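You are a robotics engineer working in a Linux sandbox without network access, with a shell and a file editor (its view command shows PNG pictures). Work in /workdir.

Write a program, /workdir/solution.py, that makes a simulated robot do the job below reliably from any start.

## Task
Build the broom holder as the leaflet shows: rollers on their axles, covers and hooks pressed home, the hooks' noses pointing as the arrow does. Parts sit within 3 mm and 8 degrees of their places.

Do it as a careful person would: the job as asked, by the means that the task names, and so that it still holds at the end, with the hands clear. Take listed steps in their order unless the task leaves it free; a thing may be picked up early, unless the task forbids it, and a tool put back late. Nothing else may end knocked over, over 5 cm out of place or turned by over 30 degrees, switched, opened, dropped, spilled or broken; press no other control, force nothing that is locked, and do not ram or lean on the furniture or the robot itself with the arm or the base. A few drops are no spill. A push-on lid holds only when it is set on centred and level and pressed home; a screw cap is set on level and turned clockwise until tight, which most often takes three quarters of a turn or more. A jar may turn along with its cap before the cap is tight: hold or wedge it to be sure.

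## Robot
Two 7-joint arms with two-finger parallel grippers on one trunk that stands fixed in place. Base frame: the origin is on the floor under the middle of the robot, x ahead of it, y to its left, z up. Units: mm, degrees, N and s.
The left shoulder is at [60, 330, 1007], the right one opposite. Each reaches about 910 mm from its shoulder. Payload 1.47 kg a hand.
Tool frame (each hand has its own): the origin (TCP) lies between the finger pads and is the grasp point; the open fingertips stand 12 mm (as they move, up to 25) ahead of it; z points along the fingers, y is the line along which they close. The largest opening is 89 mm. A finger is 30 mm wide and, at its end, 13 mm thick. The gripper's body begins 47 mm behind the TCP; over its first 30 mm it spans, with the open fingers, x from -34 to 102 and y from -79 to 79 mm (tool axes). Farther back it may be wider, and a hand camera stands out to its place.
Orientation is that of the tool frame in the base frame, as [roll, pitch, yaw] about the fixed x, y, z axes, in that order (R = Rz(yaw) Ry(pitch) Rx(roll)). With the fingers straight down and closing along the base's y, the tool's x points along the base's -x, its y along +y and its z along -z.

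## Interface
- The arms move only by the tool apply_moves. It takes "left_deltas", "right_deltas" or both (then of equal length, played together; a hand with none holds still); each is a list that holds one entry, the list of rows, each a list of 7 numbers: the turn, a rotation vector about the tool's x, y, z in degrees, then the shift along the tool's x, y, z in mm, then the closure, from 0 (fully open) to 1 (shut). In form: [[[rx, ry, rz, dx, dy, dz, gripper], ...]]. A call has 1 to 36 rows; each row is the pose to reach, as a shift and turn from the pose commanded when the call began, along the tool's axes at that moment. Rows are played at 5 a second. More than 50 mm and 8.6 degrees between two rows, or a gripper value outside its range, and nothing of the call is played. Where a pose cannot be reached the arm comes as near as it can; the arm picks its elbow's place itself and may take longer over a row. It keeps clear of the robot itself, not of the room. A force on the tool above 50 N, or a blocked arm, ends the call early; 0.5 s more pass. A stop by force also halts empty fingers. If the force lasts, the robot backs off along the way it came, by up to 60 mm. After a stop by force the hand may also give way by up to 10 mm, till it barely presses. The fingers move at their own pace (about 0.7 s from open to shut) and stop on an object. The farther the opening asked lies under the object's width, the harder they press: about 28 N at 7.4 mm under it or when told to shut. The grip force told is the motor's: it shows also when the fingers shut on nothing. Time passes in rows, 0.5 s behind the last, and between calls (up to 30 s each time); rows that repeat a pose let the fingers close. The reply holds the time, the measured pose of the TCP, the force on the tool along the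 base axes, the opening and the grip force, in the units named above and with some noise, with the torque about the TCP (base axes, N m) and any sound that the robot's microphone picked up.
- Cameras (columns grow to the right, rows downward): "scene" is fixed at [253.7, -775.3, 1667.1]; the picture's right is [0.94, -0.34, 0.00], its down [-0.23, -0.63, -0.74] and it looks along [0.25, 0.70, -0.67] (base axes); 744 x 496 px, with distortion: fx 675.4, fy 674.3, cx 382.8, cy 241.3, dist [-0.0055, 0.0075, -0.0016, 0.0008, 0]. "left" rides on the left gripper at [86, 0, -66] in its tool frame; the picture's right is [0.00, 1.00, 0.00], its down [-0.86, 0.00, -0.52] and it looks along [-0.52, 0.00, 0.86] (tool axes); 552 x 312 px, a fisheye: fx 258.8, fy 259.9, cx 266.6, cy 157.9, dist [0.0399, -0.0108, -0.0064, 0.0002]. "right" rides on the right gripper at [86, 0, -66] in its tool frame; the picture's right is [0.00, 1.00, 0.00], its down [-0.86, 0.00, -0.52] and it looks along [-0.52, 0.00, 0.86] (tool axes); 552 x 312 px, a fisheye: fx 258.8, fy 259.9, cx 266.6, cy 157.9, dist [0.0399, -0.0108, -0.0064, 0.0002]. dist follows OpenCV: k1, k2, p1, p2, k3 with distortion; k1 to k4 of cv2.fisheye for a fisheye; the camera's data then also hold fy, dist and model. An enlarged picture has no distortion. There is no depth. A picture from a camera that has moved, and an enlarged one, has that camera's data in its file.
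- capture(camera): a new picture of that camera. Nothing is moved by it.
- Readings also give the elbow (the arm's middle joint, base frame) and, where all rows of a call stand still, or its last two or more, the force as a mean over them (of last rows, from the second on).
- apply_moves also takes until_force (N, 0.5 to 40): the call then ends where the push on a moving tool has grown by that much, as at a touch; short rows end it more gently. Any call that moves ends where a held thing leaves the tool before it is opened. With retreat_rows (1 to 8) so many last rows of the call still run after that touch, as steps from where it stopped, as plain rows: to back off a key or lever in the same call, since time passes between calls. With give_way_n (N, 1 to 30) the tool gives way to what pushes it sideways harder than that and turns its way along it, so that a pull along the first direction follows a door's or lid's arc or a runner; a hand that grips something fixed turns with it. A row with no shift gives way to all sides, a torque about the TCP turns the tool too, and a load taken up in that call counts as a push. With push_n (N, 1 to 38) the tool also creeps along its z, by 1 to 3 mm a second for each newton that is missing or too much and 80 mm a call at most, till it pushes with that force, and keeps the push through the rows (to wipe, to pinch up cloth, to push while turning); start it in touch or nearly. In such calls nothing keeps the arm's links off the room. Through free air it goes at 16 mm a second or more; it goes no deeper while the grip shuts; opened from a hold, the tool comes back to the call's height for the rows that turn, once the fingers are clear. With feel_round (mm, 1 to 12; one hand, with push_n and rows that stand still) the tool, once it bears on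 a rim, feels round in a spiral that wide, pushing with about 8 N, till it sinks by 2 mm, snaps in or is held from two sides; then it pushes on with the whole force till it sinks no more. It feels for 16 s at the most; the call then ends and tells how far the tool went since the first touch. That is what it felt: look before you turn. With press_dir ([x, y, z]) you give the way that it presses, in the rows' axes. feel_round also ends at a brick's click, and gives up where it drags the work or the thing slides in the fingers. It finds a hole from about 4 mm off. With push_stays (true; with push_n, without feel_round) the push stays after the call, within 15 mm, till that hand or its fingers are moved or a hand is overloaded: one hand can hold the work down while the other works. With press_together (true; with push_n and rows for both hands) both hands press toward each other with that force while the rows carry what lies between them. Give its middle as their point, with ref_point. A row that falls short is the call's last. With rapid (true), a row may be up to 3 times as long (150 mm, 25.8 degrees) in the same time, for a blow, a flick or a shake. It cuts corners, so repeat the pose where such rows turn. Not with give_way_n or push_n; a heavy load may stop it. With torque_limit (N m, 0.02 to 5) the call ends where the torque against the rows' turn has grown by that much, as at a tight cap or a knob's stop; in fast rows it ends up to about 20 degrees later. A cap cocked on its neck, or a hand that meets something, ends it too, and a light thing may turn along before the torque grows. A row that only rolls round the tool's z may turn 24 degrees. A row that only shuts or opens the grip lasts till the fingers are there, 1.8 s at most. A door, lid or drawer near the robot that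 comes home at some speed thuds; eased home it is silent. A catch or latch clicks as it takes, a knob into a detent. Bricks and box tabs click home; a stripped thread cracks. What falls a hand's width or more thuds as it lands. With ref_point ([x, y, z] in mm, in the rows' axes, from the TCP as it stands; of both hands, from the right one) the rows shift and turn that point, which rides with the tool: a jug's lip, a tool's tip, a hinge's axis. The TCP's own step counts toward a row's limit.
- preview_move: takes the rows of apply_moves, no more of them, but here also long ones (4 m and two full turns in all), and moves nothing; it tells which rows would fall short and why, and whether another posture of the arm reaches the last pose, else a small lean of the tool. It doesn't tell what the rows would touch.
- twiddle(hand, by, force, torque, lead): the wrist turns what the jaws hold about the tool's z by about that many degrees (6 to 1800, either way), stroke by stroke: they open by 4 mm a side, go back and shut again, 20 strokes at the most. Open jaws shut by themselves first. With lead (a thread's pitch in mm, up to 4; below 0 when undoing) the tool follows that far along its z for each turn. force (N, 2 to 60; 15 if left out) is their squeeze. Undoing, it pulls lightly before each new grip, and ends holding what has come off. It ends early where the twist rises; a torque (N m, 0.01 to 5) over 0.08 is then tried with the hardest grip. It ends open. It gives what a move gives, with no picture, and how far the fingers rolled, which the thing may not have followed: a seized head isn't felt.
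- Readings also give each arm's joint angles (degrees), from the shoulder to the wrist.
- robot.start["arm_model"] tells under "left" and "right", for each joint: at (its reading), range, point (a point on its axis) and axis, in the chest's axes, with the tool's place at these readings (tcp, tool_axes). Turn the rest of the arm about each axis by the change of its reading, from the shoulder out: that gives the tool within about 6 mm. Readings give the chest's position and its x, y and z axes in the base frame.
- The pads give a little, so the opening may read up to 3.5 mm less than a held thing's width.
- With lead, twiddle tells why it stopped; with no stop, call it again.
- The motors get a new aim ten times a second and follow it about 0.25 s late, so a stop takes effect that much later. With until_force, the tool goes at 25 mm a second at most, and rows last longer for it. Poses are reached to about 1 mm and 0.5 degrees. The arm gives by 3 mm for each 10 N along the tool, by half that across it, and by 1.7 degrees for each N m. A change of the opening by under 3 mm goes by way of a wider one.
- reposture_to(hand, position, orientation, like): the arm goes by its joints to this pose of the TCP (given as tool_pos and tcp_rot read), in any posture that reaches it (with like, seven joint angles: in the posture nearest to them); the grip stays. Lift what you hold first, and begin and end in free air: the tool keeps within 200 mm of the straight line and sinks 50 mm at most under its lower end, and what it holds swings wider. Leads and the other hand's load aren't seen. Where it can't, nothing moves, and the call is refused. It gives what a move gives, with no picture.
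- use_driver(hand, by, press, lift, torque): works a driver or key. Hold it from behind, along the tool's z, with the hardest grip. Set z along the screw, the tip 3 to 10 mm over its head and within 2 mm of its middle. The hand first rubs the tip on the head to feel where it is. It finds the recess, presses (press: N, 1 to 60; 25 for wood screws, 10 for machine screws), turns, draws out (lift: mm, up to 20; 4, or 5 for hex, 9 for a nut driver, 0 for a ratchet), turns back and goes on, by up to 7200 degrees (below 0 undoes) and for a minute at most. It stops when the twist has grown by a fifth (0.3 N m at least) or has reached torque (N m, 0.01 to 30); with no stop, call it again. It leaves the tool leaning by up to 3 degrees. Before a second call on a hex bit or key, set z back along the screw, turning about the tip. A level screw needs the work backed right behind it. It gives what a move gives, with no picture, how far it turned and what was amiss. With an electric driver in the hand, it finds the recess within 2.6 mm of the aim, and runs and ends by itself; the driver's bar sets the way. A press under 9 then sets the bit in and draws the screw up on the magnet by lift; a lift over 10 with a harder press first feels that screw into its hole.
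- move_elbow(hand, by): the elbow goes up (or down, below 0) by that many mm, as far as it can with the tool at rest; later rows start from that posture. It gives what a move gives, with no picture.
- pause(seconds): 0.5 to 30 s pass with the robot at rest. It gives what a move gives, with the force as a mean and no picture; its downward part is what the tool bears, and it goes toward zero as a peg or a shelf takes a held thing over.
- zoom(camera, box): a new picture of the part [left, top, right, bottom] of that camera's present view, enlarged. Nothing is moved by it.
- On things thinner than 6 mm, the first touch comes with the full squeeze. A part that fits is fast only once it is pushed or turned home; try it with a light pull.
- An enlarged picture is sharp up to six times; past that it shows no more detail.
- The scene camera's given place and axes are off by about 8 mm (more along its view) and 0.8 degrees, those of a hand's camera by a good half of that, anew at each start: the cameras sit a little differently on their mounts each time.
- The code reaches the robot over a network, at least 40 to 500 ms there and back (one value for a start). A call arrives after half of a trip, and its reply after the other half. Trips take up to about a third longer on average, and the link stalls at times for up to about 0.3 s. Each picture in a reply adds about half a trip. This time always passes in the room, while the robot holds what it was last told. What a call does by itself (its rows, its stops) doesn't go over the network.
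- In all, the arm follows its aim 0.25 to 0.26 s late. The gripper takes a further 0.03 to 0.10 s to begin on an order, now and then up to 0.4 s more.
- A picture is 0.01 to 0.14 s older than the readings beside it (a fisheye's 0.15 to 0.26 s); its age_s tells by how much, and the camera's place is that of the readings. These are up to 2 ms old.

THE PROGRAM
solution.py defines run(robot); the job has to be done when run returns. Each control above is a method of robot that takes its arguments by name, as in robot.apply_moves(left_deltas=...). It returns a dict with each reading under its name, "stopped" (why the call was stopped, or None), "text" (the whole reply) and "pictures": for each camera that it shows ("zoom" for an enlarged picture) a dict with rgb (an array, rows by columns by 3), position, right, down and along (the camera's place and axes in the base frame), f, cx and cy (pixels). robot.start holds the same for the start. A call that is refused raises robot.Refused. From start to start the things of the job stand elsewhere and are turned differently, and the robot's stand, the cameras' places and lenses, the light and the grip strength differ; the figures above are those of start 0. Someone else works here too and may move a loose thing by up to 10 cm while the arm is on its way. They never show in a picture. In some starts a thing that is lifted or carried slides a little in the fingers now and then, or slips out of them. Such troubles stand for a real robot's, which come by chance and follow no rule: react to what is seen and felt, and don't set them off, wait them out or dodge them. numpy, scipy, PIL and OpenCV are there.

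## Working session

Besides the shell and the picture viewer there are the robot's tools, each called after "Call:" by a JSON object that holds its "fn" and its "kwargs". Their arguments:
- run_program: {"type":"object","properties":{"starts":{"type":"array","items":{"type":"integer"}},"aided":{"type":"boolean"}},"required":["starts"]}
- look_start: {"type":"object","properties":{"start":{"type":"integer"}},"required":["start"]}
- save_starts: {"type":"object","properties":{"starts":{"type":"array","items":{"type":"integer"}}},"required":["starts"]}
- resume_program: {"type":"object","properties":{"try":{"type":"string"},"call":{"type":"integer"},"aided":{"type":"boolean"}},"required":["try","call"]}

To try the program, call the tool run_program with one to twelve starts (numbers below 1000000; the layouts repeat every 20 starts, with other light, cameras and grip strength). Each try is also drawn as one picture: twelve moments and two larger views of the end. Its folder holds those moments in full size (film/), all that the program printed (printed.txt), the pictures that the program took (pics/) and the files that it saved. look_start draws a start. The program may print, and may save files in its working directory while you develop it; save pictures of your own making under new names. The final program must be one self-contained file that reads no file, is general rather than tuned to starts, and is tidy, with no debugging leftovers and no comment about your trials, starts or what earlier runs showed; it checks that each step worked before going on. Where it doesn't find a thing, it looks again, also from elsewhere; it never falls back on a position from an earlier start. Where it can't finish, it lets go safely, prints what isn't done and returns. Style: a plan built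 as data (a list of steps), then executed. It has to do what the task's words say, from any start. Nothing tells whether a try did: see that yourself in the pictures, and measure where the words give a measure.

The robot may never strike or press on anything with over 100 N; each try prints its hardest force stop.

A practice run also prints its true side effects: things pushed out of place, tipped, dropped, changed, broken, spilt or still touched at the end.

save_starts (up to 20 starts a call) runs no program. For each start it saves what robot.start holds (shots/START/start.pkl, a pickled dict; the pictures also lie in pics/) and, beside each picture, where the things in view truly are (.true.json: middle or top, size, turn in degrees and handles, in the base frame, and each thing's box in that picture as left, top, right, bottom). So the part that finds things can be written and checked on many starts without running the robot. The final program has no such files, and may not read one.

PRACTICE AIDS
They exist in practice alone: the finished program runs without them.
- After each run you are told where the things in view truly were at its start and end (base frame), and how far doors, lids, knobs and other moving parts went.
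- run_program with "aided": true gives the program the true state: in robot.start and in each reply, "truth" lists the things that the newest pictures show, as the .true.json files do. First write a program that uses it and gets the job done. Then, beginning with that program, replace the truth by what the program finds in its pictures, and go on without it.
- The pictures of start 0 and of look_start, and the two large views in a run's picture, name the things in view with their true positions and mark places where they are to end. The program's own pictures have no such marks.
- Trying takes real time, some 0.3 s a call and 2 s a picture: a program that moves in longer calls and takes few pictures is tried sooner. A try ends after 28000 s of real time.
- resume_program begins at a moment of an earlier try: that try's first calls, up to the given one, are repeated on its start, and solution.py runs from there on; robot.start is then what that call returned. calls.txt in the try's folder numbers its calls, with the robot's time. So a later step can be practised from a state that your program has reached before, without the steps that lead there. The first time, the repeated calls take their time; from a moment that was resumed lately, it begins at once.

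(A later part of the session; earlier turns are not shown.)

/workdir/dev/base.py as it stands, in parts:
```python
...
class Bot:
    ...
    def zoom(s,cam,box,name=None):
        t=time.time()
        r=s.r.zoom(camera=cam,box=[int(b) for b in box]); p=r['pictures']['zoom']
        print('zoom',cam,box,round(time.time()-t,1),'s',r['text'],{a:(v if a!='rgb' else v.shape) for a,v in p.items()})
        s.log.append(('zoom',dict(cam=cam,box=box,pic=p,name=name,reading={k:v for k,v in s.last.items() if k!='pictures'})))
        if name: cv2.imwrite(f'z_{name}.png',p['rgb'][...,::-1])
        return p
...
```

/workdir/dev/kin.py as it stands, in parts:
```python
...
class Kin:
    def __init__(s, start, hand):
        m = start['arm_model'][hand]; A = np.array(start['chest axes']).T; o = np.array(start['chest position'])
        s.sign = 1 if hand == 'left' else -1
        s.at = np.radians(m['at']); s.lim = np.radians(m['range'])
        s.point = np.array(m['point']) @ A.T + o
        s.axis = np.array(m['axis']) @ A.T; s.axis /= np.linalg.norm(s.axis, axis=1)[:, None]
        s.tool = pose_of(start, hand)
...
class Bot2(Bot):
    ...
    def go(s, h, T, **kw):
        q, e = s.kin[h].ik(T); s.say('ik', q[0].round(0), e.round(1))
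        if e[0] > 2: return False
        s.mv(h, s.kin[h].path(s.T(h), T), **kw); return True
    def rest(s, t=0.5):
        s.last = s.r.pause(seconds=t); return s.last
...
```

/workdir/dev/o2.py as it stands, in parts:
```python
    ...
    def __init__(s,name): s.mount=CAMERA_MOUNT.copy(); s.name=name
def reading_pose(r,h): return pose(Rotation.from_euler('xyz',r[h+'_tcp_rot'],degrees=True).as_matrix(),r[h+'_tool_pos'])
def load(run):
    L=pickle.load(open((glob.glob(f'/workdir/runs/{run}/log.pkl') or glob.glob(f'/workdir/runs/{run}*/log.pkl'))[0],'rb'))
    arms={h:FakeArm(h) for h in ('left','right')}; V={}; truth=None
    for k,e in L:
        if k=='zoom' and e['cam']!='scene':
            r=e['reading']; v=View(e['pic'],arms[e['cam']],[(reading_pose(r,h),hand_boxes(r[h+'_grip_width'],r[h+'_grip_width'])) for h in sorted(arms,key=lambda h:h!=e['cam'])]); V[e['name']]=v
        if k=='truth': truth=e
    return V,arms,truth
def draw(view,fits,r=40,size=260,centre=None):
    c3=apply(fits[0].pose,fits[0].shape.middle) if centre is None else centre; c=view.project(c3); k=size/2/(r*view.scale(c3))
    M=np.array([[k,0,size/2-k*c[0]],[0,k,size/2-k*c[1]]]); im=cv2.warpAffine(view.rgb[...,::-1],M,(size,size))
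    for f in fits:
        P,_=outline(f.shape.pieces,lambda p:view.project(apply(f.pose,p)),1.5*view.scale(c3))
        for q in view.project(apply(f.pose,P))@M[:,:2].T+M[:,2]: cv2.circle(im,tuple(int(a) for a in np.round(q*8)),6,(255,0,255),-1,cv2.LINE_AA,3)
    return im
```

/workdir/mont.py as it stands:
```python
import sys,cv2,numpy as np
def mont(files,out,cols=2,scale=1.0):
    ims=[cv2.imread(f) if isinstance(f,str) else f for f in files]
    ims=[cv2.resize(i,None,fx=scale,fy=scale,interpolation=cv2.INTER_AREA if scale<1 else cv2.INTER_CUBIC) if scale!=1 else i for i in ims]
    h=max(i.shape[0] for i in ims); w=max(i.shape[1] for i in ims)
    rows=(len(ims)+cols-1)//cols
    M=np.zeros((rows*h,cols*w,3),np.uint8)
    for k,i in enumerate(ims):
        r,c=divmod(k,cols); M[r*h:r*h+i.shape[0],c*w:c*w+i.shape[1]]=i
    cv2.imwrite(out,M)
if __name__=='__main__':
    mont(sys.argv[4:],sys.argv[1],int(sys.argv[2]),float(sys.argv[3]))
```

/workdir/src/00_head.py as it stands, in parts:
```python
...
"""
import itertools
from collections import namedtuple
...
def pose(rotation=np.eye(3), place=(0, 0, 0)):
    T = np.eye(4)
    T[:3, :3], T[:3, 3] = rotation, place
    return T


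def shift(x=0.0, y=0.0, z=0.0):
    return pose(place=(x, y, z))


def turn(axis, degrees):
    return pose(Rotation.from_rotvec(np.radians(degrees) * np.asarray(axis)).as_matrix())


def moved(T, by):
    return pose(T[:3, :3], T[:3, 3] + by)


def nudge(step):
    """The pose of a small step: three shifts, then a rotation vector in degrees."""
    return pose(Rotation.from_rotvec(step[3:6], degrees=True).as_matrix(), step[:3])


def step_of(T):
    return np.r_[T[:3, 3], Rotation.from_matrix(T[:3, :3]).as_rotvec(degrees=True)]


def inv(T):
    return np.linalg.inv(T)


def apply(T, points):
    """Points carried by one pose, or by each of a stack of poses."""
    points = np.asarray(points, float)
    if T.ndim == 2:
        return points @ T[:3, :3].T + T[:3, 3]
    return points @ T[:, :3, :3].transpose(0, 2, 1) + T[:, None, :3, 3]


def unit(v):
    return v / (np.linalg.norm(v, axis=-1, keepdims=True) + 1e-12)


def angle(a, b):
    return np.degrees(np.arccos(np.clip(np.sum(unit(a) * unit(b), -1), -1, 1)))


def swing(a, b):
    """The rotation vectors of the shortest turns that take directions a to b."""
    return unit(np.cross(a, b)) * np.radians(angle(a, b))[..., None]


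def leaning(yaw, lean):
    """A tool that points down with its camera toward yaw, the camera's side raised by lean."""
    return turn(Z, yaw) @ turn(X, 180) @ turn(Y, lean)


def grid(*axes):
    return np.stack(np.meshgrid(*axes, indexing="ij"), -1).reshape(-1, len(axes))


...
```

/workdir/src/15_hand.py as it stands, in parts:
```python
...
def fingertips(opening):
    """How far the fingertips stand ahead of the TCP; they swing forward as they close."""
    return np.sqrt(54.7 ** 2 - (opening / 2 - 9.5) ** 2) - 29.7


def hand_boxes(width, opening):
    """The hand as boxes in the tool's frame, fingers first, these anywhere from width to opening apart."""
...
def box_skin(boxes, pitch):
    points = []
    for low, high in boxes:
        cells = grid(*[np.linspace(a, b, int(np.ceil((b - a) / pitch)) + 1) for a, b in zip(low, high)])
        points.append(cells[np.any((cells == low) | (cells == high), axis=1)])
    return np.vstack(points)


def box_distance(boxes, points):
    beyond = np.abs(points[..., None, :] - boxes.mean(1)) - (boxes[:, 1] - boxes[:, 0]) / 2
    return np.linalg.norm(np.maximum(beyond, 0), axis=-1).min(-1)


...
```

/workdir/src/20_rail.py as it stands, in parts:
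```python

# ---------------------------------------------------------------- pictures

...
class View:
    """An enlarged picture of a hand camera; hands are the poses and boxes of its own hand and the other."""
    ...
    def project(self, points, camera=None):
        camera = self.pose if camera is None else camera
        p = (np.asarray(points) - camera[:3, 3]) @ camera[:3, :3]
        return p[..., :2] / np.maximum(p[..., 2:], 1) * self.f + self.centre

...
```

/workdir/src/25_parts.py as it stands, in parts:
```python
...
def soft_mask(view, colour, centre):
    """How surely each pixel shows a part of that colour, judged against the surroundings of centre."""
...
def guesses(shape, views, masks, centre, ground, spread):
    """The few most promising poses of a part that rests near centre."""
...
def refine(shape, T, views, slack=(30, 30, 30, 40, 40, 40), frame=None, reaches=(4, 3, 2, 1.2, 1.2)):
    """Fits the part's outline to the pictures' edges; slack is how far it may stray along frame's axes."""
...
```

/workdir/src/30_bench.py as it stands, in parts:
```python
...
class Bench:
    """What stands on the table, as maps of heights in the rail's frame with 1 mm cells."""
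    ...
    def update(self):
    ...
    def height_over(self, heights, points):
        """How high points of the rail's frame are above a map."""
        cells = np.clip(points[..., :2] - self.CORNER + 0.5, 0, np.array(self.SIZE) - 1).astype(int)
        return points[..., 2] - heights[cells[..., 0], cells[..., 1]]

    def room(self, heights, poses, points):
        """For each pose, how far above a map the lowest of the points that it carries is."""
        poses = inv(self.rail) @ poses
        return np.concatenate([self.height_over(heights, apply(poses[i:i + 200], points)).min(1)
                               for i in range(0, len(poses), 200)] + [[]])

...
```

View /tmp/a.png

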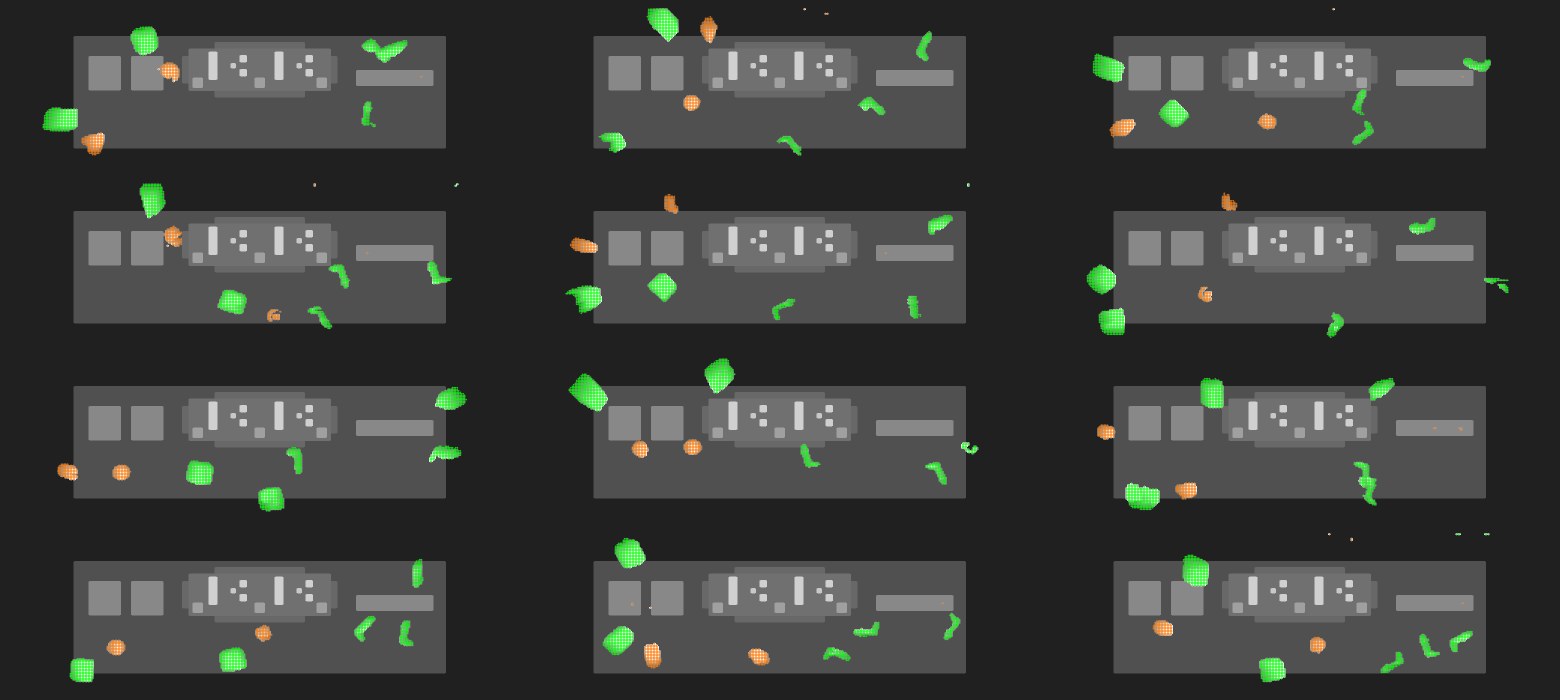

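```bash
cd /workdir; cat > src/40_arm.py <<'E'


# ---------------------------------------------------------------- the arms

class Setback(Exception):
    """A move or a check did not come out as it should."""


class Arm:
    def __init__(self, robot, readings, name):
        self.robot, self.readings, self.name = robot, readings, name
        chest = pose(np.transpose(readings["chest axes"]), readings["chest position"])
        self.shoulder = apply(chest, readings["arm_model"][name]["point"][0])
        self.side = 1 if name == "left" else -1
        self.parking = moved(leaning(0, 20), self.shoulder + [320, 100 * self.side, 0])
        self.mount, self.closure = CAMERA_MOUNT, 0.0
        self.other = None
        self.load = None    # the Fit of the held part, in the tool's frame

    def read(self, what):
        return self.readings[f"{self.name}_{what}"]

    @property
    def tool(self):
        return pose(Rotation.from_euler("xyz", self.read("tcp_rot"), degrees=True).as_matrix(), self.read("tool_pos"))

    @property
    def opening(self):
        return float(np.clip(self.read("grip_width"), 0, FULL_OPENING))

    @property
    def boxes(self):
        return hand_boxes(self.opening, self.opening)

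    def posture(self, tools):
        """For a stack of tool poses: lean (rotation vectors), bearing, the wrist's twist and its stretch."""
        lean = swing(-Z, tools[:, :3, 2])
        flange = tools[:, :3, 3] - 247 * tools[:, :3, 2] - self.shoulder
        bearing = np.arctan2(flange[:, 1], flange[:, 0])
        rotation = Rotation.from_rotvec(lean)
        x = rotation.apply(tools[:, :3, 0], inverse=True)
        twist = (np.arctan2(x[:, 1], x[:, 0]) - bearing + np.pi) % (2 * np.pi) - np.pi
        wrist = flange - 76 * rotation.apply(unit(flange * [1, 1, 0]))
        return lean, np.degrees(bearing), np.degrees(twist), np.linalg.norm(wrist, axis=1)

    def effort(self, tools, steepest=62):
        """How awkward the poses are for this arm; infinite where out of reach."""
        lean, bearing, twist, stretch = self.posture(tools)
        lean = np.degrees(np.linalg.norm(lean, axis=1))
        cost = ((np.maximum(stretch - 560, 0) / 50) ** 2 + (np.maximum(330 - stretch, 0) / 70) ** 2
                + (twist / 120) ** 4 + (lean / 55) ** 2)
        return np.where((stretch < 622) & (stretch > 240) & (np.abs(twist) < 145) & (lean < steepest), cost, np.inf)

    def way(self, start, target, pace):
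        """Poses from start to target that turn the wrist the way round that it can go."""
        lean, bearing, twist, _ = self.posture(np.array([start, target]))
        yaw = bearing + twist
        turning = np.hypot(np.degrees(np.linalg.norm(lean[1] - lean[0])), yaw[1] - yaw[0])
        count = int(max(np.linalg.norm((target - start)[:3, 3]) / pace, turning / pace * 5)) + 2
        u = np.linspace(0, 1, count)[:, None]
        rotations = Rotation.from_rotvec(lean[0] + u * (lean[1] - lean[0])).as_matrix()
        return np.array([pose(R @ leaning(a, 0)[:3, :3], p) for R, a, p in zip(
            rotations, np.linspace(*yaw, count), np.linspace(start[:3, 3], target[:3, 3], count))])

    def play(self, targets, opening=None, pace=45, hold=2, **options):
        """Goes straight through the poses; tells why it was stopped, if it was."""
        if opening is not None:
            self.closure = float(np.clip(1 - opening / FULL_OPENING, 0, 1))
        here, steps = self.tool, []
        for target in targets:
            step = step_of(inv(here) @ target)
            count = int(max(np.linalg.norm(step[:3]) / pace, np.linalg.norm(step[3:]) / 8.2)) + 1
            steps += [here @ nudge(step * (k + 1) / count) for k in range(count)]
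            here = target
        now, later = (steps + [here] * hold, []) if len(steps) + hold <= 36 else (steps[:30], steps[30:])
        rows = [[*np.roll(step_of(inv(self.tool) @ T), 3).tolist(), self.closure] for T in now]
        reply = self.robot.apply_moves(**{self.name + "_deltas": [rows]}, **options)
        self.readings.update(reply)
        if later and not reply["stopped"] and self.miss(now[-1]) < 15:
            return self.play(later, None, pace, hold, **options)
        return reply["stopped"]

    def miss(self, target):
        """How far the tool is from a pose, a degree counting as a mm."""
        return np.linalg.norm(step_of(inv(self.tool) @ target))

    def settle(self, target, pace=10):
        for _ in range(4):
            if self.play([target], pace=pace) or self.miss(target) < 0.9:
                break
        if self.miss(target) > 3:
            raise Setback(f"the {self.name} hand does not get to its place")

    def reposture(self, target):
        angles = Rotation.from_matrix(target[:3, :3]).as_euler("xyz", degrees=True)
        try:
            self.readings.update(self.robot.reposture_to(
                hand=self.name, position=target[:3, 3].tolist(), orientation=angles.tolist()))
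        except self.robot.Refused as refusal:
            raise Setback(f"the {self.name} arm does not reach") from refusal

    def grip(self, opening):
        self.play([self.tool], opening, hold=4)

    def look(self, point=None, radius=0):
        """An enlarged picture round a point, or of the middle of all that the camera sees."""
        lens = self.readings["lenses"][self.name]
        height, width = lens["rgb"].shape[:2]
        middle, half = np.array([width, height]) / 2, height / 2
        if point is not None:
            p = apply(inv(self.tool @ self.mount), point)
            off_axis = np.radians(angle(p, Z))
            middle = [lens["cx"], lens["cy"]] + lens["f"] * off_axis * (1 + lens["dist"][0] * off_axis ** 2) * unit(p[:2])
            half = np.clip(lens["f"] * radius / np.linalg.norm(p), 46, height / 2)
            middle = np.clip(middle, half, [width - half, height - half])
        box = [int(round(v)) for v in (*(middle - half), *(middle + half))]
        picture = self.robot.zoom(camera=self.name, box=box)["pictures"]["zoom"]
        return View(picture, self, [(arm.tool, arm.boxes) for arm in (self, self.other)])

    def aimed(self, point, distance, yaw, lean, up=5, aside=0):
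        """The tool's pose that shows a point so many degrees above and beside the picture's middle."""
        ray = unit(np.array([np.tan(np.radians(aside)), -np.tan(np.radians(up)), 1]))
        attitude = leaning(yaw, lean)
        return moved(attitude, point - apply(attitude @ CAMERA_MOUNT, distance * ray))

    def bearing(self, point):
        return np.degrees(np.arctan2(*(point - self.shoulder)[1::-1]))
E
cat > src/50_plan.py <<'E'


# ---------------------------------------------------------------- grasps

Grasp = namedtuple("Grasp", "tool width cost")
SPARE = 12.0    # by how much the fingers open beyond a part's width


def grasps(closing, approach, width, points, leans, inset=7.0, cost=0.0, signs=(1, -1)):
    """Tool poses in a part's frame that put the pads, inset from their leading corner, on a point.

    Each point is x, y, z and its extra cost."""
    found = []
    for sign, (*point, extra), lean in itertools.product(signs, points, leans):
        y = sign * closing
        aside = np.clip(lean / 4, -8, 8) * (abs(lean) < 70)
        tool = (pose(np.c_[np.cross(y, approach), y, approach], point) @ turn(Y, lean)
                @ shift(aside, 0, inset - fingertips(width)))
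        found.append(Grasp(tool, width, cost + extra))
    return found


def resting(shape, attitudes, yaws):
    """Poses of a part that stands on the origin."""
    poses = [turn(Z, yaw) @ attitude @ shift(*-shape.middle) for attitude in attitudes for yaw in yaws]
    return [moved(T, -Z * apply(T, shape.vertices)[:, 2].min()) for T in poses]


class Kind:
    """How a kind of part may be held, laid down and put in.

    Only the seating grasps hold it well enough to put it in; twins are the poses in which it looks the same.
    It meets the rail entry mm above its seat, may be let go at the lifts, and is pressed home at a point."""

    def __init__(self, shape, seating, others, twins, rests, entry, lifts, press):
        self.shape, self.grasps, self.seating = shape, seating + others, len(seating)
        self.twins, self.rests = np.array(twins), np.array(rests)
        self.entry, self.lifts, self.press = entry, lifts, press
        self.tools = np.array([g.tool for g in self.grasps])
        self.widths, self.costs = np.array([[g.width, g.cost] for g in self.grasps]).T

    @functools.cached_property
    def pairs(self):
        """Which two grasps can be on the part at once."""
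        boxes = [hand_boxes(w, w + SPARE) for w in self.widths]
        skins = np.array([apply(T, box_skin(b[:8], 12)[::3]) for T, b in zip(self.tools, boxes)], object)
        return np.array([[box_distance(b, apply(inv(T), np.asarray(s, float))).min() > 4 for s in skins]
                         for T, b in zip(self.tools, boxes)])


ROLLER_FLIP = shift(*ROLLER.middle) @ turn(X, 180) @ shift(*-ROLLER.middle)
ROLLERS = Kind(
    ROLLER,
    grasps(Y, -Z, 25, [(0, 0, 13, 0), (0, 0, 17, 0.6), (0, 0, 21.5, 2.5)], (0, 15, 30, 45, 55, -15, -30, -45), signs=[1]),
    grasps(Y, -Z, 25, [(0, 0, 11, 0)], (70, 90, -70), signs=[1]) + grasps(Z, X, 22, [(0, 0, 11, 1), (-5, 0, 11, 2)], [0]),
    [turn(Z, spin) @ flip for spin in range(0, 360, 15) for flip in (np.eye(4), ROLLER_FLIP)],
    resting(ROLLER, [np.eye(4)], [0]) + resting(ROLLER, [turn(Y, 90)], (0, 45, 90, 135)),
    entry=22.5, lifts=(1, 5, 9, 12), press=None)
COVER_LEANS = (0, 12, 25, 38, -12, -25, -38)
COVERS = Kind(
    COVER,
    grasps(X, -Z, 46, [(0, 7, 4, 0), (0, 7, 7, 0.5), (0, 0, 5, 0.6), (0, 0, 9, 2), (0, 14, 8, 1.5)], COVER_LEANS, 5)
    + grasps(Y, -Z, 41, [(0, 11.5, 6, 0.5), (0, 11.5, 9, 2)], COVER_LEANS, 5),
    grasps(X, Z, 46, [(0, 7, 2, 0.5)], (0, 20, 38, -20, -38), 5),
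    [np.eye(4)], resting(COVER, [turn(X, -16.8)], range(0, 360, 30)),
    entry=9.0, lifts=(0, 3), press=(0, 3, 10))
HOOKS = Kind(
    HOOK,
    grasps(Y, -Z, 12, [(3, 0, 41, 0), (3, 0, 44, 1)], (0, 15, 28, 40, -15, -28, -40)),
    [g for side in (Y, -Y) for g in
     grasps(X, side, 14, [(0, 0, 10, 0), (0, 0, 2, 1), (0, -2 * side[1], 19, 1)], (0, 15, 30, -15, -30), 4)
     + grasps(X, side, 25, [(8.2, 0, 40, 3)], (0, 25, -25), 4)]
    + [g for side in (X, -X) for g in grasps(Y, side, 14, [(0, 0, 10, 0.5)], (0, 30, -30), 4)],
    [np.eye(4)], resting(HOOK, [turn(X, 92.3), turn(X, -92.3)], range(0, 360, 45)),
    entry=10.0, lifts=(0, 3), press=(2, 0, 46.5))


def way_in(tools):
    """The direction, nearest to straight down, along which the fingers slide past a part."""
    closing = tools[..., :3, 1]
    return unit(closing * closing[..., 2:] - Z)


@functools.cache
def hand_skin(width):
    """Points on the fingers' ends and on the rest of a hand that opens round a part."""
    boxes = hand_boxes(width, width + SPARE * (width > 0))
    return box_skin(boxes[:2], 4.5), np.vstack([box_skin(boxes[2:-1], 16), box_skin(boxes[-1:], 30)])


def risk(bench, tools, width):
    """How near the hand comes to things at these poses; infinite where it would touch."""
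    fingers, body = hand_skin(width)
    cost = np.full(len(tools), np.inf)
    i = np.flatnonzero(bench.room(bench.tight, tools, np.vstack([fingers[::9], body[::9]])) > 1)
    above = tools[i].copy()
    above[:, :3, 3] -= 12 * way_in(above)
    near = np.minimum(bench.room(bench.tight, tools[i], fingers), bench.room(bench.tight, above, fingers))
    far, easy = bench.room(bench.wide, tools[i], body), bench.room(bench.easy, tools[i], fingers)
    cost[i] = np.where((near > 1) & (far > 4),
                       np.maximum(2.5 - near, 0) / 2 + np.maximum(15 - far, 0) / 8 + 1.0 * (easy < 0), np.inf)
    return cost


# ---------------------------------------------------------------- routes

# A route takes a part from where it lies: an arm picks it with the tool at pick, may hand it to the other
# arm with the part at meeting, and the last arm to hold it leaves it at end, which is its seat or a rest.
Hold = namedtuple("Hold", "arm grasp")
Route = namedtuple("Route", "cost first pick meeting last end seated")


class Planner:
    def __init__(self, bench, arms, kind):
        self.bench, self.arms, self.kind = bench, arms, kind

    def table(self, places, twins=None, steepest=62):
        """The cost of holding the part at each place, by place, arm and grasp; and the twin to use."""
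        kind = self.kind
        twins = kind.twins if twins is None else twins
        tools = np.asarray(places)[:, None, None] @ twins[:, None] @ kind.tools
        shape, tools = tools.shape[:3], tools.reshape(-1, 4, 4)
        cost = np.array([arm.effort(tools, steepest) for arm in self.arms])
        widths = np.broadcast_to(kind.widths, shape).ravel()
        for width in set(kind.widths):
            i = np.flatnonzero((widths == width) & np.isfinite(cost).any(0))
            cost[:, i] += risk(self.bench, tools[i], width)
        cost = cost.reshape(2, *shape).transpose(1, 0, 3, 2)
        return cost.min(3), cost.argmin(3)

    def free_places(self):
        """Places on the board in front of the rail with nothing near."""
        bench = self.bench
        spots = grid([-100], np.arange(-300, 301, 20.0), [0])
        poses = np.array([moved(bench.rail, bench.rail[:3, :3] @ s) for s in spots])
        free = [bench.room(bench.tight, poses, grid(np.arange(-40, 41, 4.0), np.arange(-r, r + 1, 4.0), [0])) > -1
                for r in (56, 44, 32)]
        score = np.sum(free, 0) - np.abs(spots[:, 1]) / 1000
        chosen = []
        for i in np.argsort(-score):
            if score[i] > 0.5 and all(abs(spots[i, 1] - spots[j, 1]) > 70 for j in chosen):
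                chosen.append(i)
        return poses[chosen[:5]]

    def meetings(self):
        """Poses in the air, low over the board, at which one hand may take the part from the other."""
        shape = self.kind.shape
        middle = apply(self.bench.rail, [-70, 0, 85]) * [1, 0.5, 1]
        return np.array([pose(R, middle - R @ shape.middle) for R in Rotation.random(700, random_state=0).as_matrix()])

    def route(self, place, seat, shunned):
        """The best way to bring the part from its place to the seat, or to a rest from which it can go on."""
        kind, same = self.kind, np.eye(4)[None]
        picks, pick_twins = self.table([place])
        picks = picks[0] + kind.costs + shunned
        seats = np.array([seat @ shift(z=lift) for lift in kind.lifts])
        puts, put_twins = self.table(seats, steepest=57)
        puts = puts + np.array(kind.lifts)[:, None, None] / 8
        to_seat = puts.min(0) + kind.costs
        to_seat[:, kind.seating:] = np.inf
        ways = [to_seat]
        if (picks + to_seat).min() > 4:
            meetings = self.meetings()
            air = self.table(meetings, same, 70)[0]
            takes = np.where(kind.pairs, (air + to_seat)[:, ::-1, None], np.inf)
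            handed = air + takes.min(3) + (2 if kind is HOOKS else 9)
            ways.append(handed.min(0))
            rests = (self.free_places()[:, None] @ kind.rests).reshape(-1, 4, 4)
            if len(rests) and (picks + np.min(ways, 0)).min() > 7:
                lays, lay_twins = self.table(rests @ shift())
                onward = (lays + kind.costs + np.min(ways, 0)).min((1, 2))
                laid = lays + onward[:, None, None] + 3
                ways.append(laid.min(0))
        total = picks + np.array(ways)
        how, a, g = np.unravel_index(total.argmin(), total.shape)
        if not np.isfinite(total.min()):
            return None
        first, held = Hold(self.arms[a], g), place @ kind.twins[pick_twins[0, a, g]]
        if how == 2:
            r = laid[:, a, g].argmin()
            return Route(total.min(), first, held, None, first, rests[r] @ kind.twins[lay_twins[r, a, g]], False)
        meeting = None
        if how == 1:
            m = handed[:, a, g].argmin()
            meeting, a, g = meetings[m], 1 - a, takes[m, a, g].argmin()
        lift = puts[:, a, g].argmin()
        return Route(total.min(), first, held, meeting, Hold(self.arms[a], g),
                     seats[lift] @ kind.twins[put_twins[lift, a, g]], True)
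E
sed -i 's/^import itertools/import functools\nimport itertools/' src/00_head.py
cat > dev/t_plan.py <<'E'
t0=__import__('time').time(); exec(open('/workdir/dev/o2.py').read()); print('load',time.time()-t0)
cal=pickle.load(open('/workdir/dev/cal006.pkl','rb')); ims=[]; out=[]
for s in [int(a) for a in sys.argv[1:]]:
    V,arms,truth=load(f'006_start{s}')
    for h in arms: arms[h].mount=cal[s,h][1]
    B=Bench(cal[s,'left'][0])
    for shape in (ROLLER,COVER,HOOK):
        for i,t in enumerate([t for t in truth if shape.name==t['name'].split()[-1]]):
            ks=[k for k in V if k[:4] in('roll','cove','hook') and np.linalg.norm(V[k].project(t['centre'])-276)<60]; vs=[V[k] for k in ks]
            if not vs: continue
            t0=time.time(); c=np.array(t['centre'])+[3,-4,0]
            masks=[soft_mask(v,shape.colour,c) for v in vs]
            G=guesses(shape,vs,masks,c,756,10); t1=time.time()-t0
            fits=[refine(shape,T,vs) for T in G]
            if shape is COVER: fits+=[refine(shape,f.pose@shift(z=5)@turn(Y,180)@shift(z=-5),vs) for f in fits[:1]]; fits=[f for f in fits if f.pose[2,2]>0]
            fits.sort(key=lambda f:-f.support); f=fits[0]
            low=B.height_over(B.kit,apply(inv(B.rail)@f.pose,shape.vertices)).min()
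            print(s,shape.name,len(vs),[round(float(x.support),2) for x in fits],round(f.miss,2),apply(f.pose,shape.middle)-t['centre'],'tilt',round(float(angle(f.pose[:3,2],Z))),t['tilt'],'low',round(low,1),round(time.time()-t0,1))
            out.append((s,shape.name,ks,f.pose,f.support,t)); ims+=[draw(vs[0],[f],size=130),draw(vs[-1],[f],size=130)]
pickle.dump(out,open(f'/workdir/dev/fits{sys.argv[1]}.pkl','wb')); mont(ims,f'/tmp/a{sys.argv[1]}.png',12)
E
python dev/t_plan.py 0 2 3 6 7 8 > /tmp/o1.txt & python dev/t_plan.py 9 12 13 15 17 18 > /tmp/o2.txt; wait; cat /tmp/o1.txt /tmp/o2.txt
```

```text
load 3.314023017883301
0 roller 2 [0.99] 0.08 [ 0.25 -0.4   0.35] tilt 179 0 low 0.2 0.3
0 roller 3 [0.85, 0.53] 0.26 [-0.54  0.49 -0.13] tilt 178 0 low -0.5 0.6
0 cover 6 [0.85, 0.84] 0.26 [-0.48 -0.41 -0.75] tilt 12 12 low -1.0 2.2
0 cover 4 [0.89, 0.88] 0.22 [-0.2  -0.75  0.97] tilt 16 17 low 0.5 1.6
0 hook 2 [0.92, 0.92] 0.16 [-0.52 -0.58 -0.51] tilt 92 92 low -0.3 0.7
0 hook 3 [0.82] 0.26 [-0.14 -0.33 -0.36] tilt 91 92 low -0.1 1.0
0 hook 3 [0.9, 0.9] 0.16 [-0.17 -0.42 -0.02] tilt 92 92 low 0.4 1.0
2 roller 3 [0.89] 0.21 [-0.32 -0.07 -0.2 ] tilt 1 0 low 0.1 0.5
2 roller 3 [0.8] 0.31 [-0.51 -0.08 -1.02] tilt 151 32 low -0.7 0.5
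2 cover 4 [0.93, 0.93] 0.16 [-0.69  0.13 -0.11] tilt 13 12 low -0.2 1.5
2 cover 6 [0.89] 0.22 [-0.75 -0.3   0.09] tilt 34 34 low 1.1 2.4
2 hook 3 [0.92] 0.18 [-0.41 -0.   -0.1 ] tilt 92 91 low 0.7 1.0
2 hook 3 [0.88] 0.22 [ 0.02  0.27 -0.37] tilt 91 92 low 0.9 0.8
2 hook 3 [0.89] 0.23 [ 0.15  0.29 -0.16] tilt 91 92 low 1.0 0.9
3 roller 2 [0.97] 0.1 [ 0.24 -0.47  0.67] tilt 179 0 low 0.2 0.3
3 roller 2 [0.95] 0.13 [ 0.59 -0.61  1.15] tilt 1 0 low 0.5 0.3
3 cover 6 [0.87] 0.24 [-0.26 -0.69 -0.64] tilt 28 28 low -1.1 2.2
3 cover 4 [0.97, 0.97] 0.11 [-0.09 -0.17  1.09] tilt 17 17 low 0.3 1.4
3 hook 3 [0.91] 0.19 [-0.25 -0.21 -0.19] tilt 92 92 low -0.2 0.9
3 hook 3 [0.93] 0.16 [-0.42  0.04 -0.19] tilt 98 98 low -0.6 0.9
3 hook 3 [0.93] 0.17 [-0.28 -0.12 -0.18] tilt 91 92 low -0.3 1.1
6 roller 3 [0.8, 0.58, 0.48] 0.25 [-0.29  0.28 -0.28] tilt 179 0 low -0.3 0.5
6 roller 3 [0.9] 0.17 [-0.01 -0.39  0.04] tilt 2 0 low -0.0 0.5
6 cover 5 [0.88] 0.2 [-0.13  0.    0.39] tilt 16 17 low -0.2 1.7
6 cover 6 [0.93, 0.93] 0.18 [-0.7   0.5   0.26] tilt 17 17 low 0.1 2.3
6 hook 3 [0.9] 0.2 [-0.   -0.37 -0.06] tilt 91 92 low 0.7 1.0
6 hook 2 [0.89, 0.89, 0.88] 0.21 [-0.2  -0.37 -0.16] tilt 92 92 low 0.3 1.0
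6 hook 3 [0.89] 0.22 [-0.45 -0.32 -0.21] tilt 92 92 low 0.6 0.9
7 roller 3 [0.94] 0.15 [-0.08 -0.03  0.04] tilt 1 0 low -0.4 0.4
7 roller 2 [0.72, 0.71, 0.62] 0.4 [-1.88 -0.42  0.5 ] tilt 106 90 low -3.3 0.3
7 cover 4 [0.76] 0.31 [-0.37 -0.9  -0.16] tilt 22 17 low -2.6 1.4
7 cover 4 [0.91, 0.9, 0.9] 0.19 [ 0.09 -0.53  0.38] tilt 13 17 low -1.0 1.5
7 hook 2 [0.87, 0.86, 0.86] 0.22 [-0.17 -0.18  0.4 ] tilt 93 92 low 0.5 1.0
7 hook 3 [0.95] 0.14 [-0.47  0.07 -0.45] tilt 91 92 low -0.2 1.2
7 hook 3 [0.91, 0.63, 0.57] 0.18 [-0.01  0.55 -0.11] tilt 92 92 low 0.2 1.4
8 roller 2 [0.91] 0.16 [ 0.15 -0.19  0.77] tilt 0 0 low 0.6 0.3
8 roller 3 [0.45, 0.34, 0.23] 0.55 [-2.63  0.46  6.68] tilt 44 90 low 1.8 0.6
8 cover 6 [0.89, 0.89] 0.2 [-0.04 -0.34 -0.02] tilt 16 17 low -0.4 2.4
8 cover 4 [0.95, 0.95] 0.1 [-0.01 -0.4   0.05] tilt 28 28 low 0.1 1.5
8 hook 3 [0.9] 0.18 [-0.38 -0.15 -0.32] tilt 92 92 low -0.3 0.9
8 hook 2 [0.78, 0.77, 0.77] 0.32 [-0.59  0.27 -0.13] tilt 90 92 low -0.2 0.7
8 hook 2 [0.88, 0.88] 0.19 [-0.29 -0.35  0.63] tilt 67 68 low 0.7 0.7
load 3.314002752304077
9 roller 3 [0.88] 0.22 [ 0.08 -0.25 -0.55] tilt 2 0 low -1.5 0.4
9 roller 3 [0.85] 0.28 [ 0.05 -0.71 -0.12] tilt 150 29 low -1.1 0.4
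9 cover 6 [0.87, 0.87] 0.23 [ 0.42 -0.88  0.01] tilt 16 17 low -1.1 2.5
9 cover 6 [0.9, 0.89] 0.22 [-0.02 -0.31 -0.53] tilt 27 27 low -0.7 2.1
9 hook 3 [0.92, 0.92] 0.19 [-0.47 -0.31  0.  ] tilt 93 92 low -0.7 1.3
9 hook 2 [0.91, 0.63, 0.43] 0.18 [ 0.13 -0.17 -0.34] tilt 53 53 low -1.2 0.7
9 hook 3 [0.87, 0.87] 0.19 [-0.67  0.19  0.16] tilt 90 90 low -0.7 1.0
12 roller 3 [0.89] 0.21 [-0.13 -0.34  0.03] tilt 179 0 low -0.2 0.6
12 roller 3 [0.89] 0.22 [-0.31 -0.46 -0.12] tilt 2 0 low -0.6 0.6
12 cover 6 [0.86, 0.86] 0.25 [ 0.14 -0.98 -0.05] tilt 5 5 low -0.7 2.6
12 cover 6 [0.87, 0.87] 0.23 [-0.53 -0.61 -0.08] tilt 5 4 low -0.2 2.0
12 hook 3 [0.93] 0.16 [-0.19 -0.2  -0.18] tilt 92 92 low 0.6 0.9
12 hook 3 [0.9, 0.9, 0.52] 0.21 [-0.21  0.15  0.72] tilt 0 0 low 0.9 1.0
12 hook 3 [0.9, 0.9] 0.2 [-0.69 -0.48 -0.65] tilt 96 97 low 0.2 0.9
13 roller 2 [0.99] 0.07 [ 0.09 -0.24  0.48] tilt 179 0 low 0.0 0.3
13 roller 3 [0.9, 0.57, 0.56] 0.17 [ 0.02 -0.3  -0.01] tilt 179 0 low -0.7 0.7
13 cover 6 [0.9] 0.19 [-0.6  -0.26  0.44] tilt 17 17 low -0.4 2.2
13 cover 4 [0.96] 0.13 [ 0.25 -0.39  0.58] tilt 39 39 low -0.4 1.4
13 hook 2 [0.84, 0.81, 0.8] 0.24 [-0.31 -0.09  1.02] tilt 91 92 low 1.4 0.8
13 hook 2 [0.86, 0.85] 0.25 [ 0.01 -0.01  0.22] tilt 93 92 low 0.8 0.7
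13 hook 3 [0.93] 0.17 [ 0.07 -0.44 -0.51] tilt 93 92 low -0.5 0.9
15 roller 3 [0.89] 0.23 [-0.29 -0.3   0.05] tilt 177 0 low -0.8 0.6
15 roller 3 [0.9] 0.2 [-0.07 -0.08 -0.55] tilt 1 0 low -1.5 0.6
15 cover 6 [0.93] 0.16 [-0.44  0.12 -0.6 ] tilt 25 25 low -1.6 2.8
15 cover 6 [0.92, 0.92] 0.19 [-0.5  -0.06  0.53] tilt 16 17 low -0.5 2.6
15 hook 3 [0.91, 0.9, 0.9] 0.21 [-0.69 -0.1   0.62] tilt 66 68 low 0.4 1.1
15 hook 3 [0.92] 0.18 [-0.43 -0.31 -0.32] tilt 92 92 low -0.2 1.0
15 hook 3 [0.89] 0.22 [-0.51 -0.29 -0.02] tilt 92 92 low 0.4 1.0
17 roller 2 [0.99, 0.99] 0.05 [0.05 0.04 0.33] tilt 180 0 low 0.0 0.3
17 roller 2 [0.99] 0.07 [ 0.21 -0.22  0.47] tilt 1 0 low -0.2 0.3
17 cover 4 [0.97] 0.1 [-0.47 -0.26  0.57] tilt 16 17 low -0.8 1.6
17 cover 6 [0.88, 0.87, 0.87] 0.24 [-0.6   0.28  0.22] tilt 5 5 low -0.5 2.2
17 hook 2 [0.89, 0.89, 0.89] 0.21 [-0.03  0.03  0.51] tilt 93 92 low 0.1 0.7
17 hook 2 [0.92] 0.17 [-0.24 -0.58 -0.46] tilt 90 92 low -0.0 0.6
17 hook 2 [0.89, 0.84, 0.84] 0.17 [-0.09 -0.84 -1.19] tilt 91 92 low -1.2 0.8
18 roller 3 [0.93, 0.52] 0.15 [ 0.13 -0.15 -0.27] tilt 0 0 low -0.7 0.4
18 roller 3 [0.9] 0.18 [-0.01 -0.08 -0.21] tilt 179 0 low -0.4 0.4
18 cover 6 [0.92] 0.18 [ 0.36 -0.16  0.19] tilt 17 18 low -0.8 2.0
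18 cover 4 [0.97, 0.66] 0.12 [-0.4  -0.5   0.36] tilt 26 26 low -10.4 1.5
18 hook 3 [0.92, 0.92] 0.19 [-0.12 -0.28 -0.01] tilt 92 92 low 0.2 0.9
18 hook 3 [0.9] 0.22 [ 0.31 -0.63 -0.28] tilt 92 92 low -0.1 0.9
18 hook 3 [0.91] 0.2 [ 0.33 -0.18 -0.27] tilt 92 92 low -0.0 0.9
```

```bash
cd /workdir; cat > /tmp/v6.py <<'E'
exec(open('/workdir/dev/o2.py').read())
cal=pickle.load(open('/workdir/dev/cal006.pkl','rb')); F=pickle.load(open('dev/fits0.pkl','rb'))+pickle.load(open('dev/fits9.pkl','rb')); ims=[]
S={'roller':ROLLER,'cover':COVER,'hook':HOOK}
for s,name,j in ((7,'roller',1),(8,'roller',1),(7,'cover',0),(18,'cover',1)):
    V,arms,truth=load(f'006_start{s}')
    for h in arms: arms[h].mount=cal[s,h][1]
    f=[f for f in F if f[0]==s and f[1]==name][j]
    for k in f[2][:3 if s==8 else 2]:
        v=V[k]; fit=Fit(S[name],f[3],0,0); ims.append(draw(v,[fit],size=250))
        keep=v.rgb; t=v.map(S[name].colour); v.rgb=cv2.cvtColor(np.uint8(np.clip(t*170,0,255)),cv2.COLOR_GRAY2BGR); ims.append(draw(v,[fit],size=250))
mont(ims,'/tmp/a.png',6)
E
python /tmp/v6.py
```

```text
(no output)
```

View /tmp/a.png

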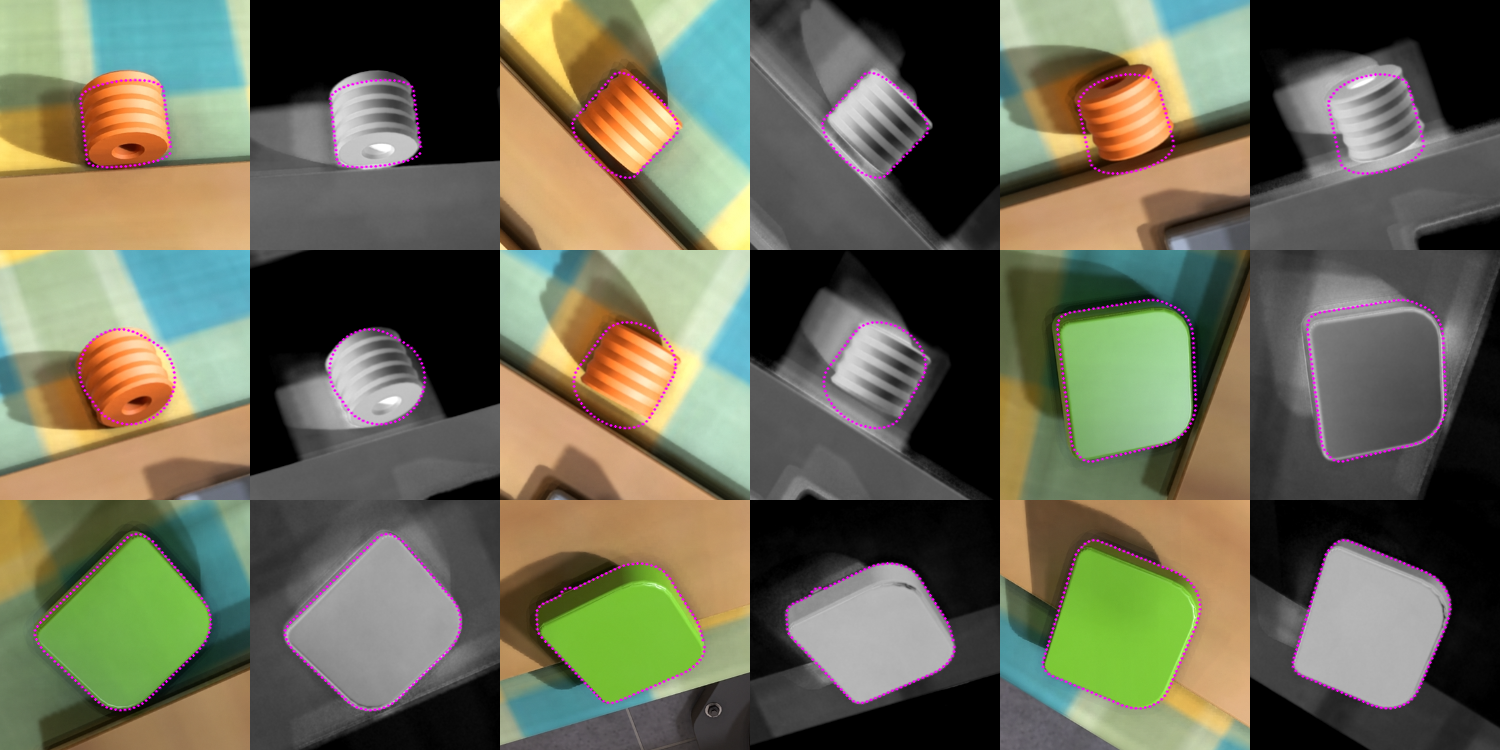

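```bash
cd /workdir; cat > /tmp/v7.py <<'E'
exec(open('/workdir/dev/o2.py').read())
cal=pickle.load(open('/workdir/dev/cal006.pkl','rb')); F=pickle.load(open('dev/fits0.pkl','rb'))+pickle.load(open('dev/fits9.pkl','rb')); ims=[]
def hue(r,g,b):
    h=(g-b)/(np.abs(r-b)+6); s=(r-b)/(r+8)
    return h,s
for s,name,j in ((7,'roller',1),(8,'roller',1),(0,'roller',1),(6,'roller',0),(2,'roller',1)):
    V,arms,truth=load(f'006_start{s}')
    for h in arms: arms[h].mount=cal[s,h][1]
    f=[f for f in F if f[0]==s and f[1]==name][j]
    for k in f[2][-2:]:
        v=V[k]; c=np.array(f[5]['centre']); ims.append(draw(v,[],size=190,centre=c,r=30))
        r,g,b=cv2.split(v.map('colours')); h,sat=hue(r,g,b)
        for t in (2.4*(r-g)/(r+8),(0.85-h)*2.2,sat*1.3):
            v.rgb=cv2.cvtColor(np.uint8(np.clip(t*170,0,255)),cv2.COLOR_GRAY2BGR); ims.append(draw(v,[],size=190,centre=c,r=30))
mont(ims,'/tmp/a.png',8)
E
python /tmp/v7.py
```

```text
(no output)
```

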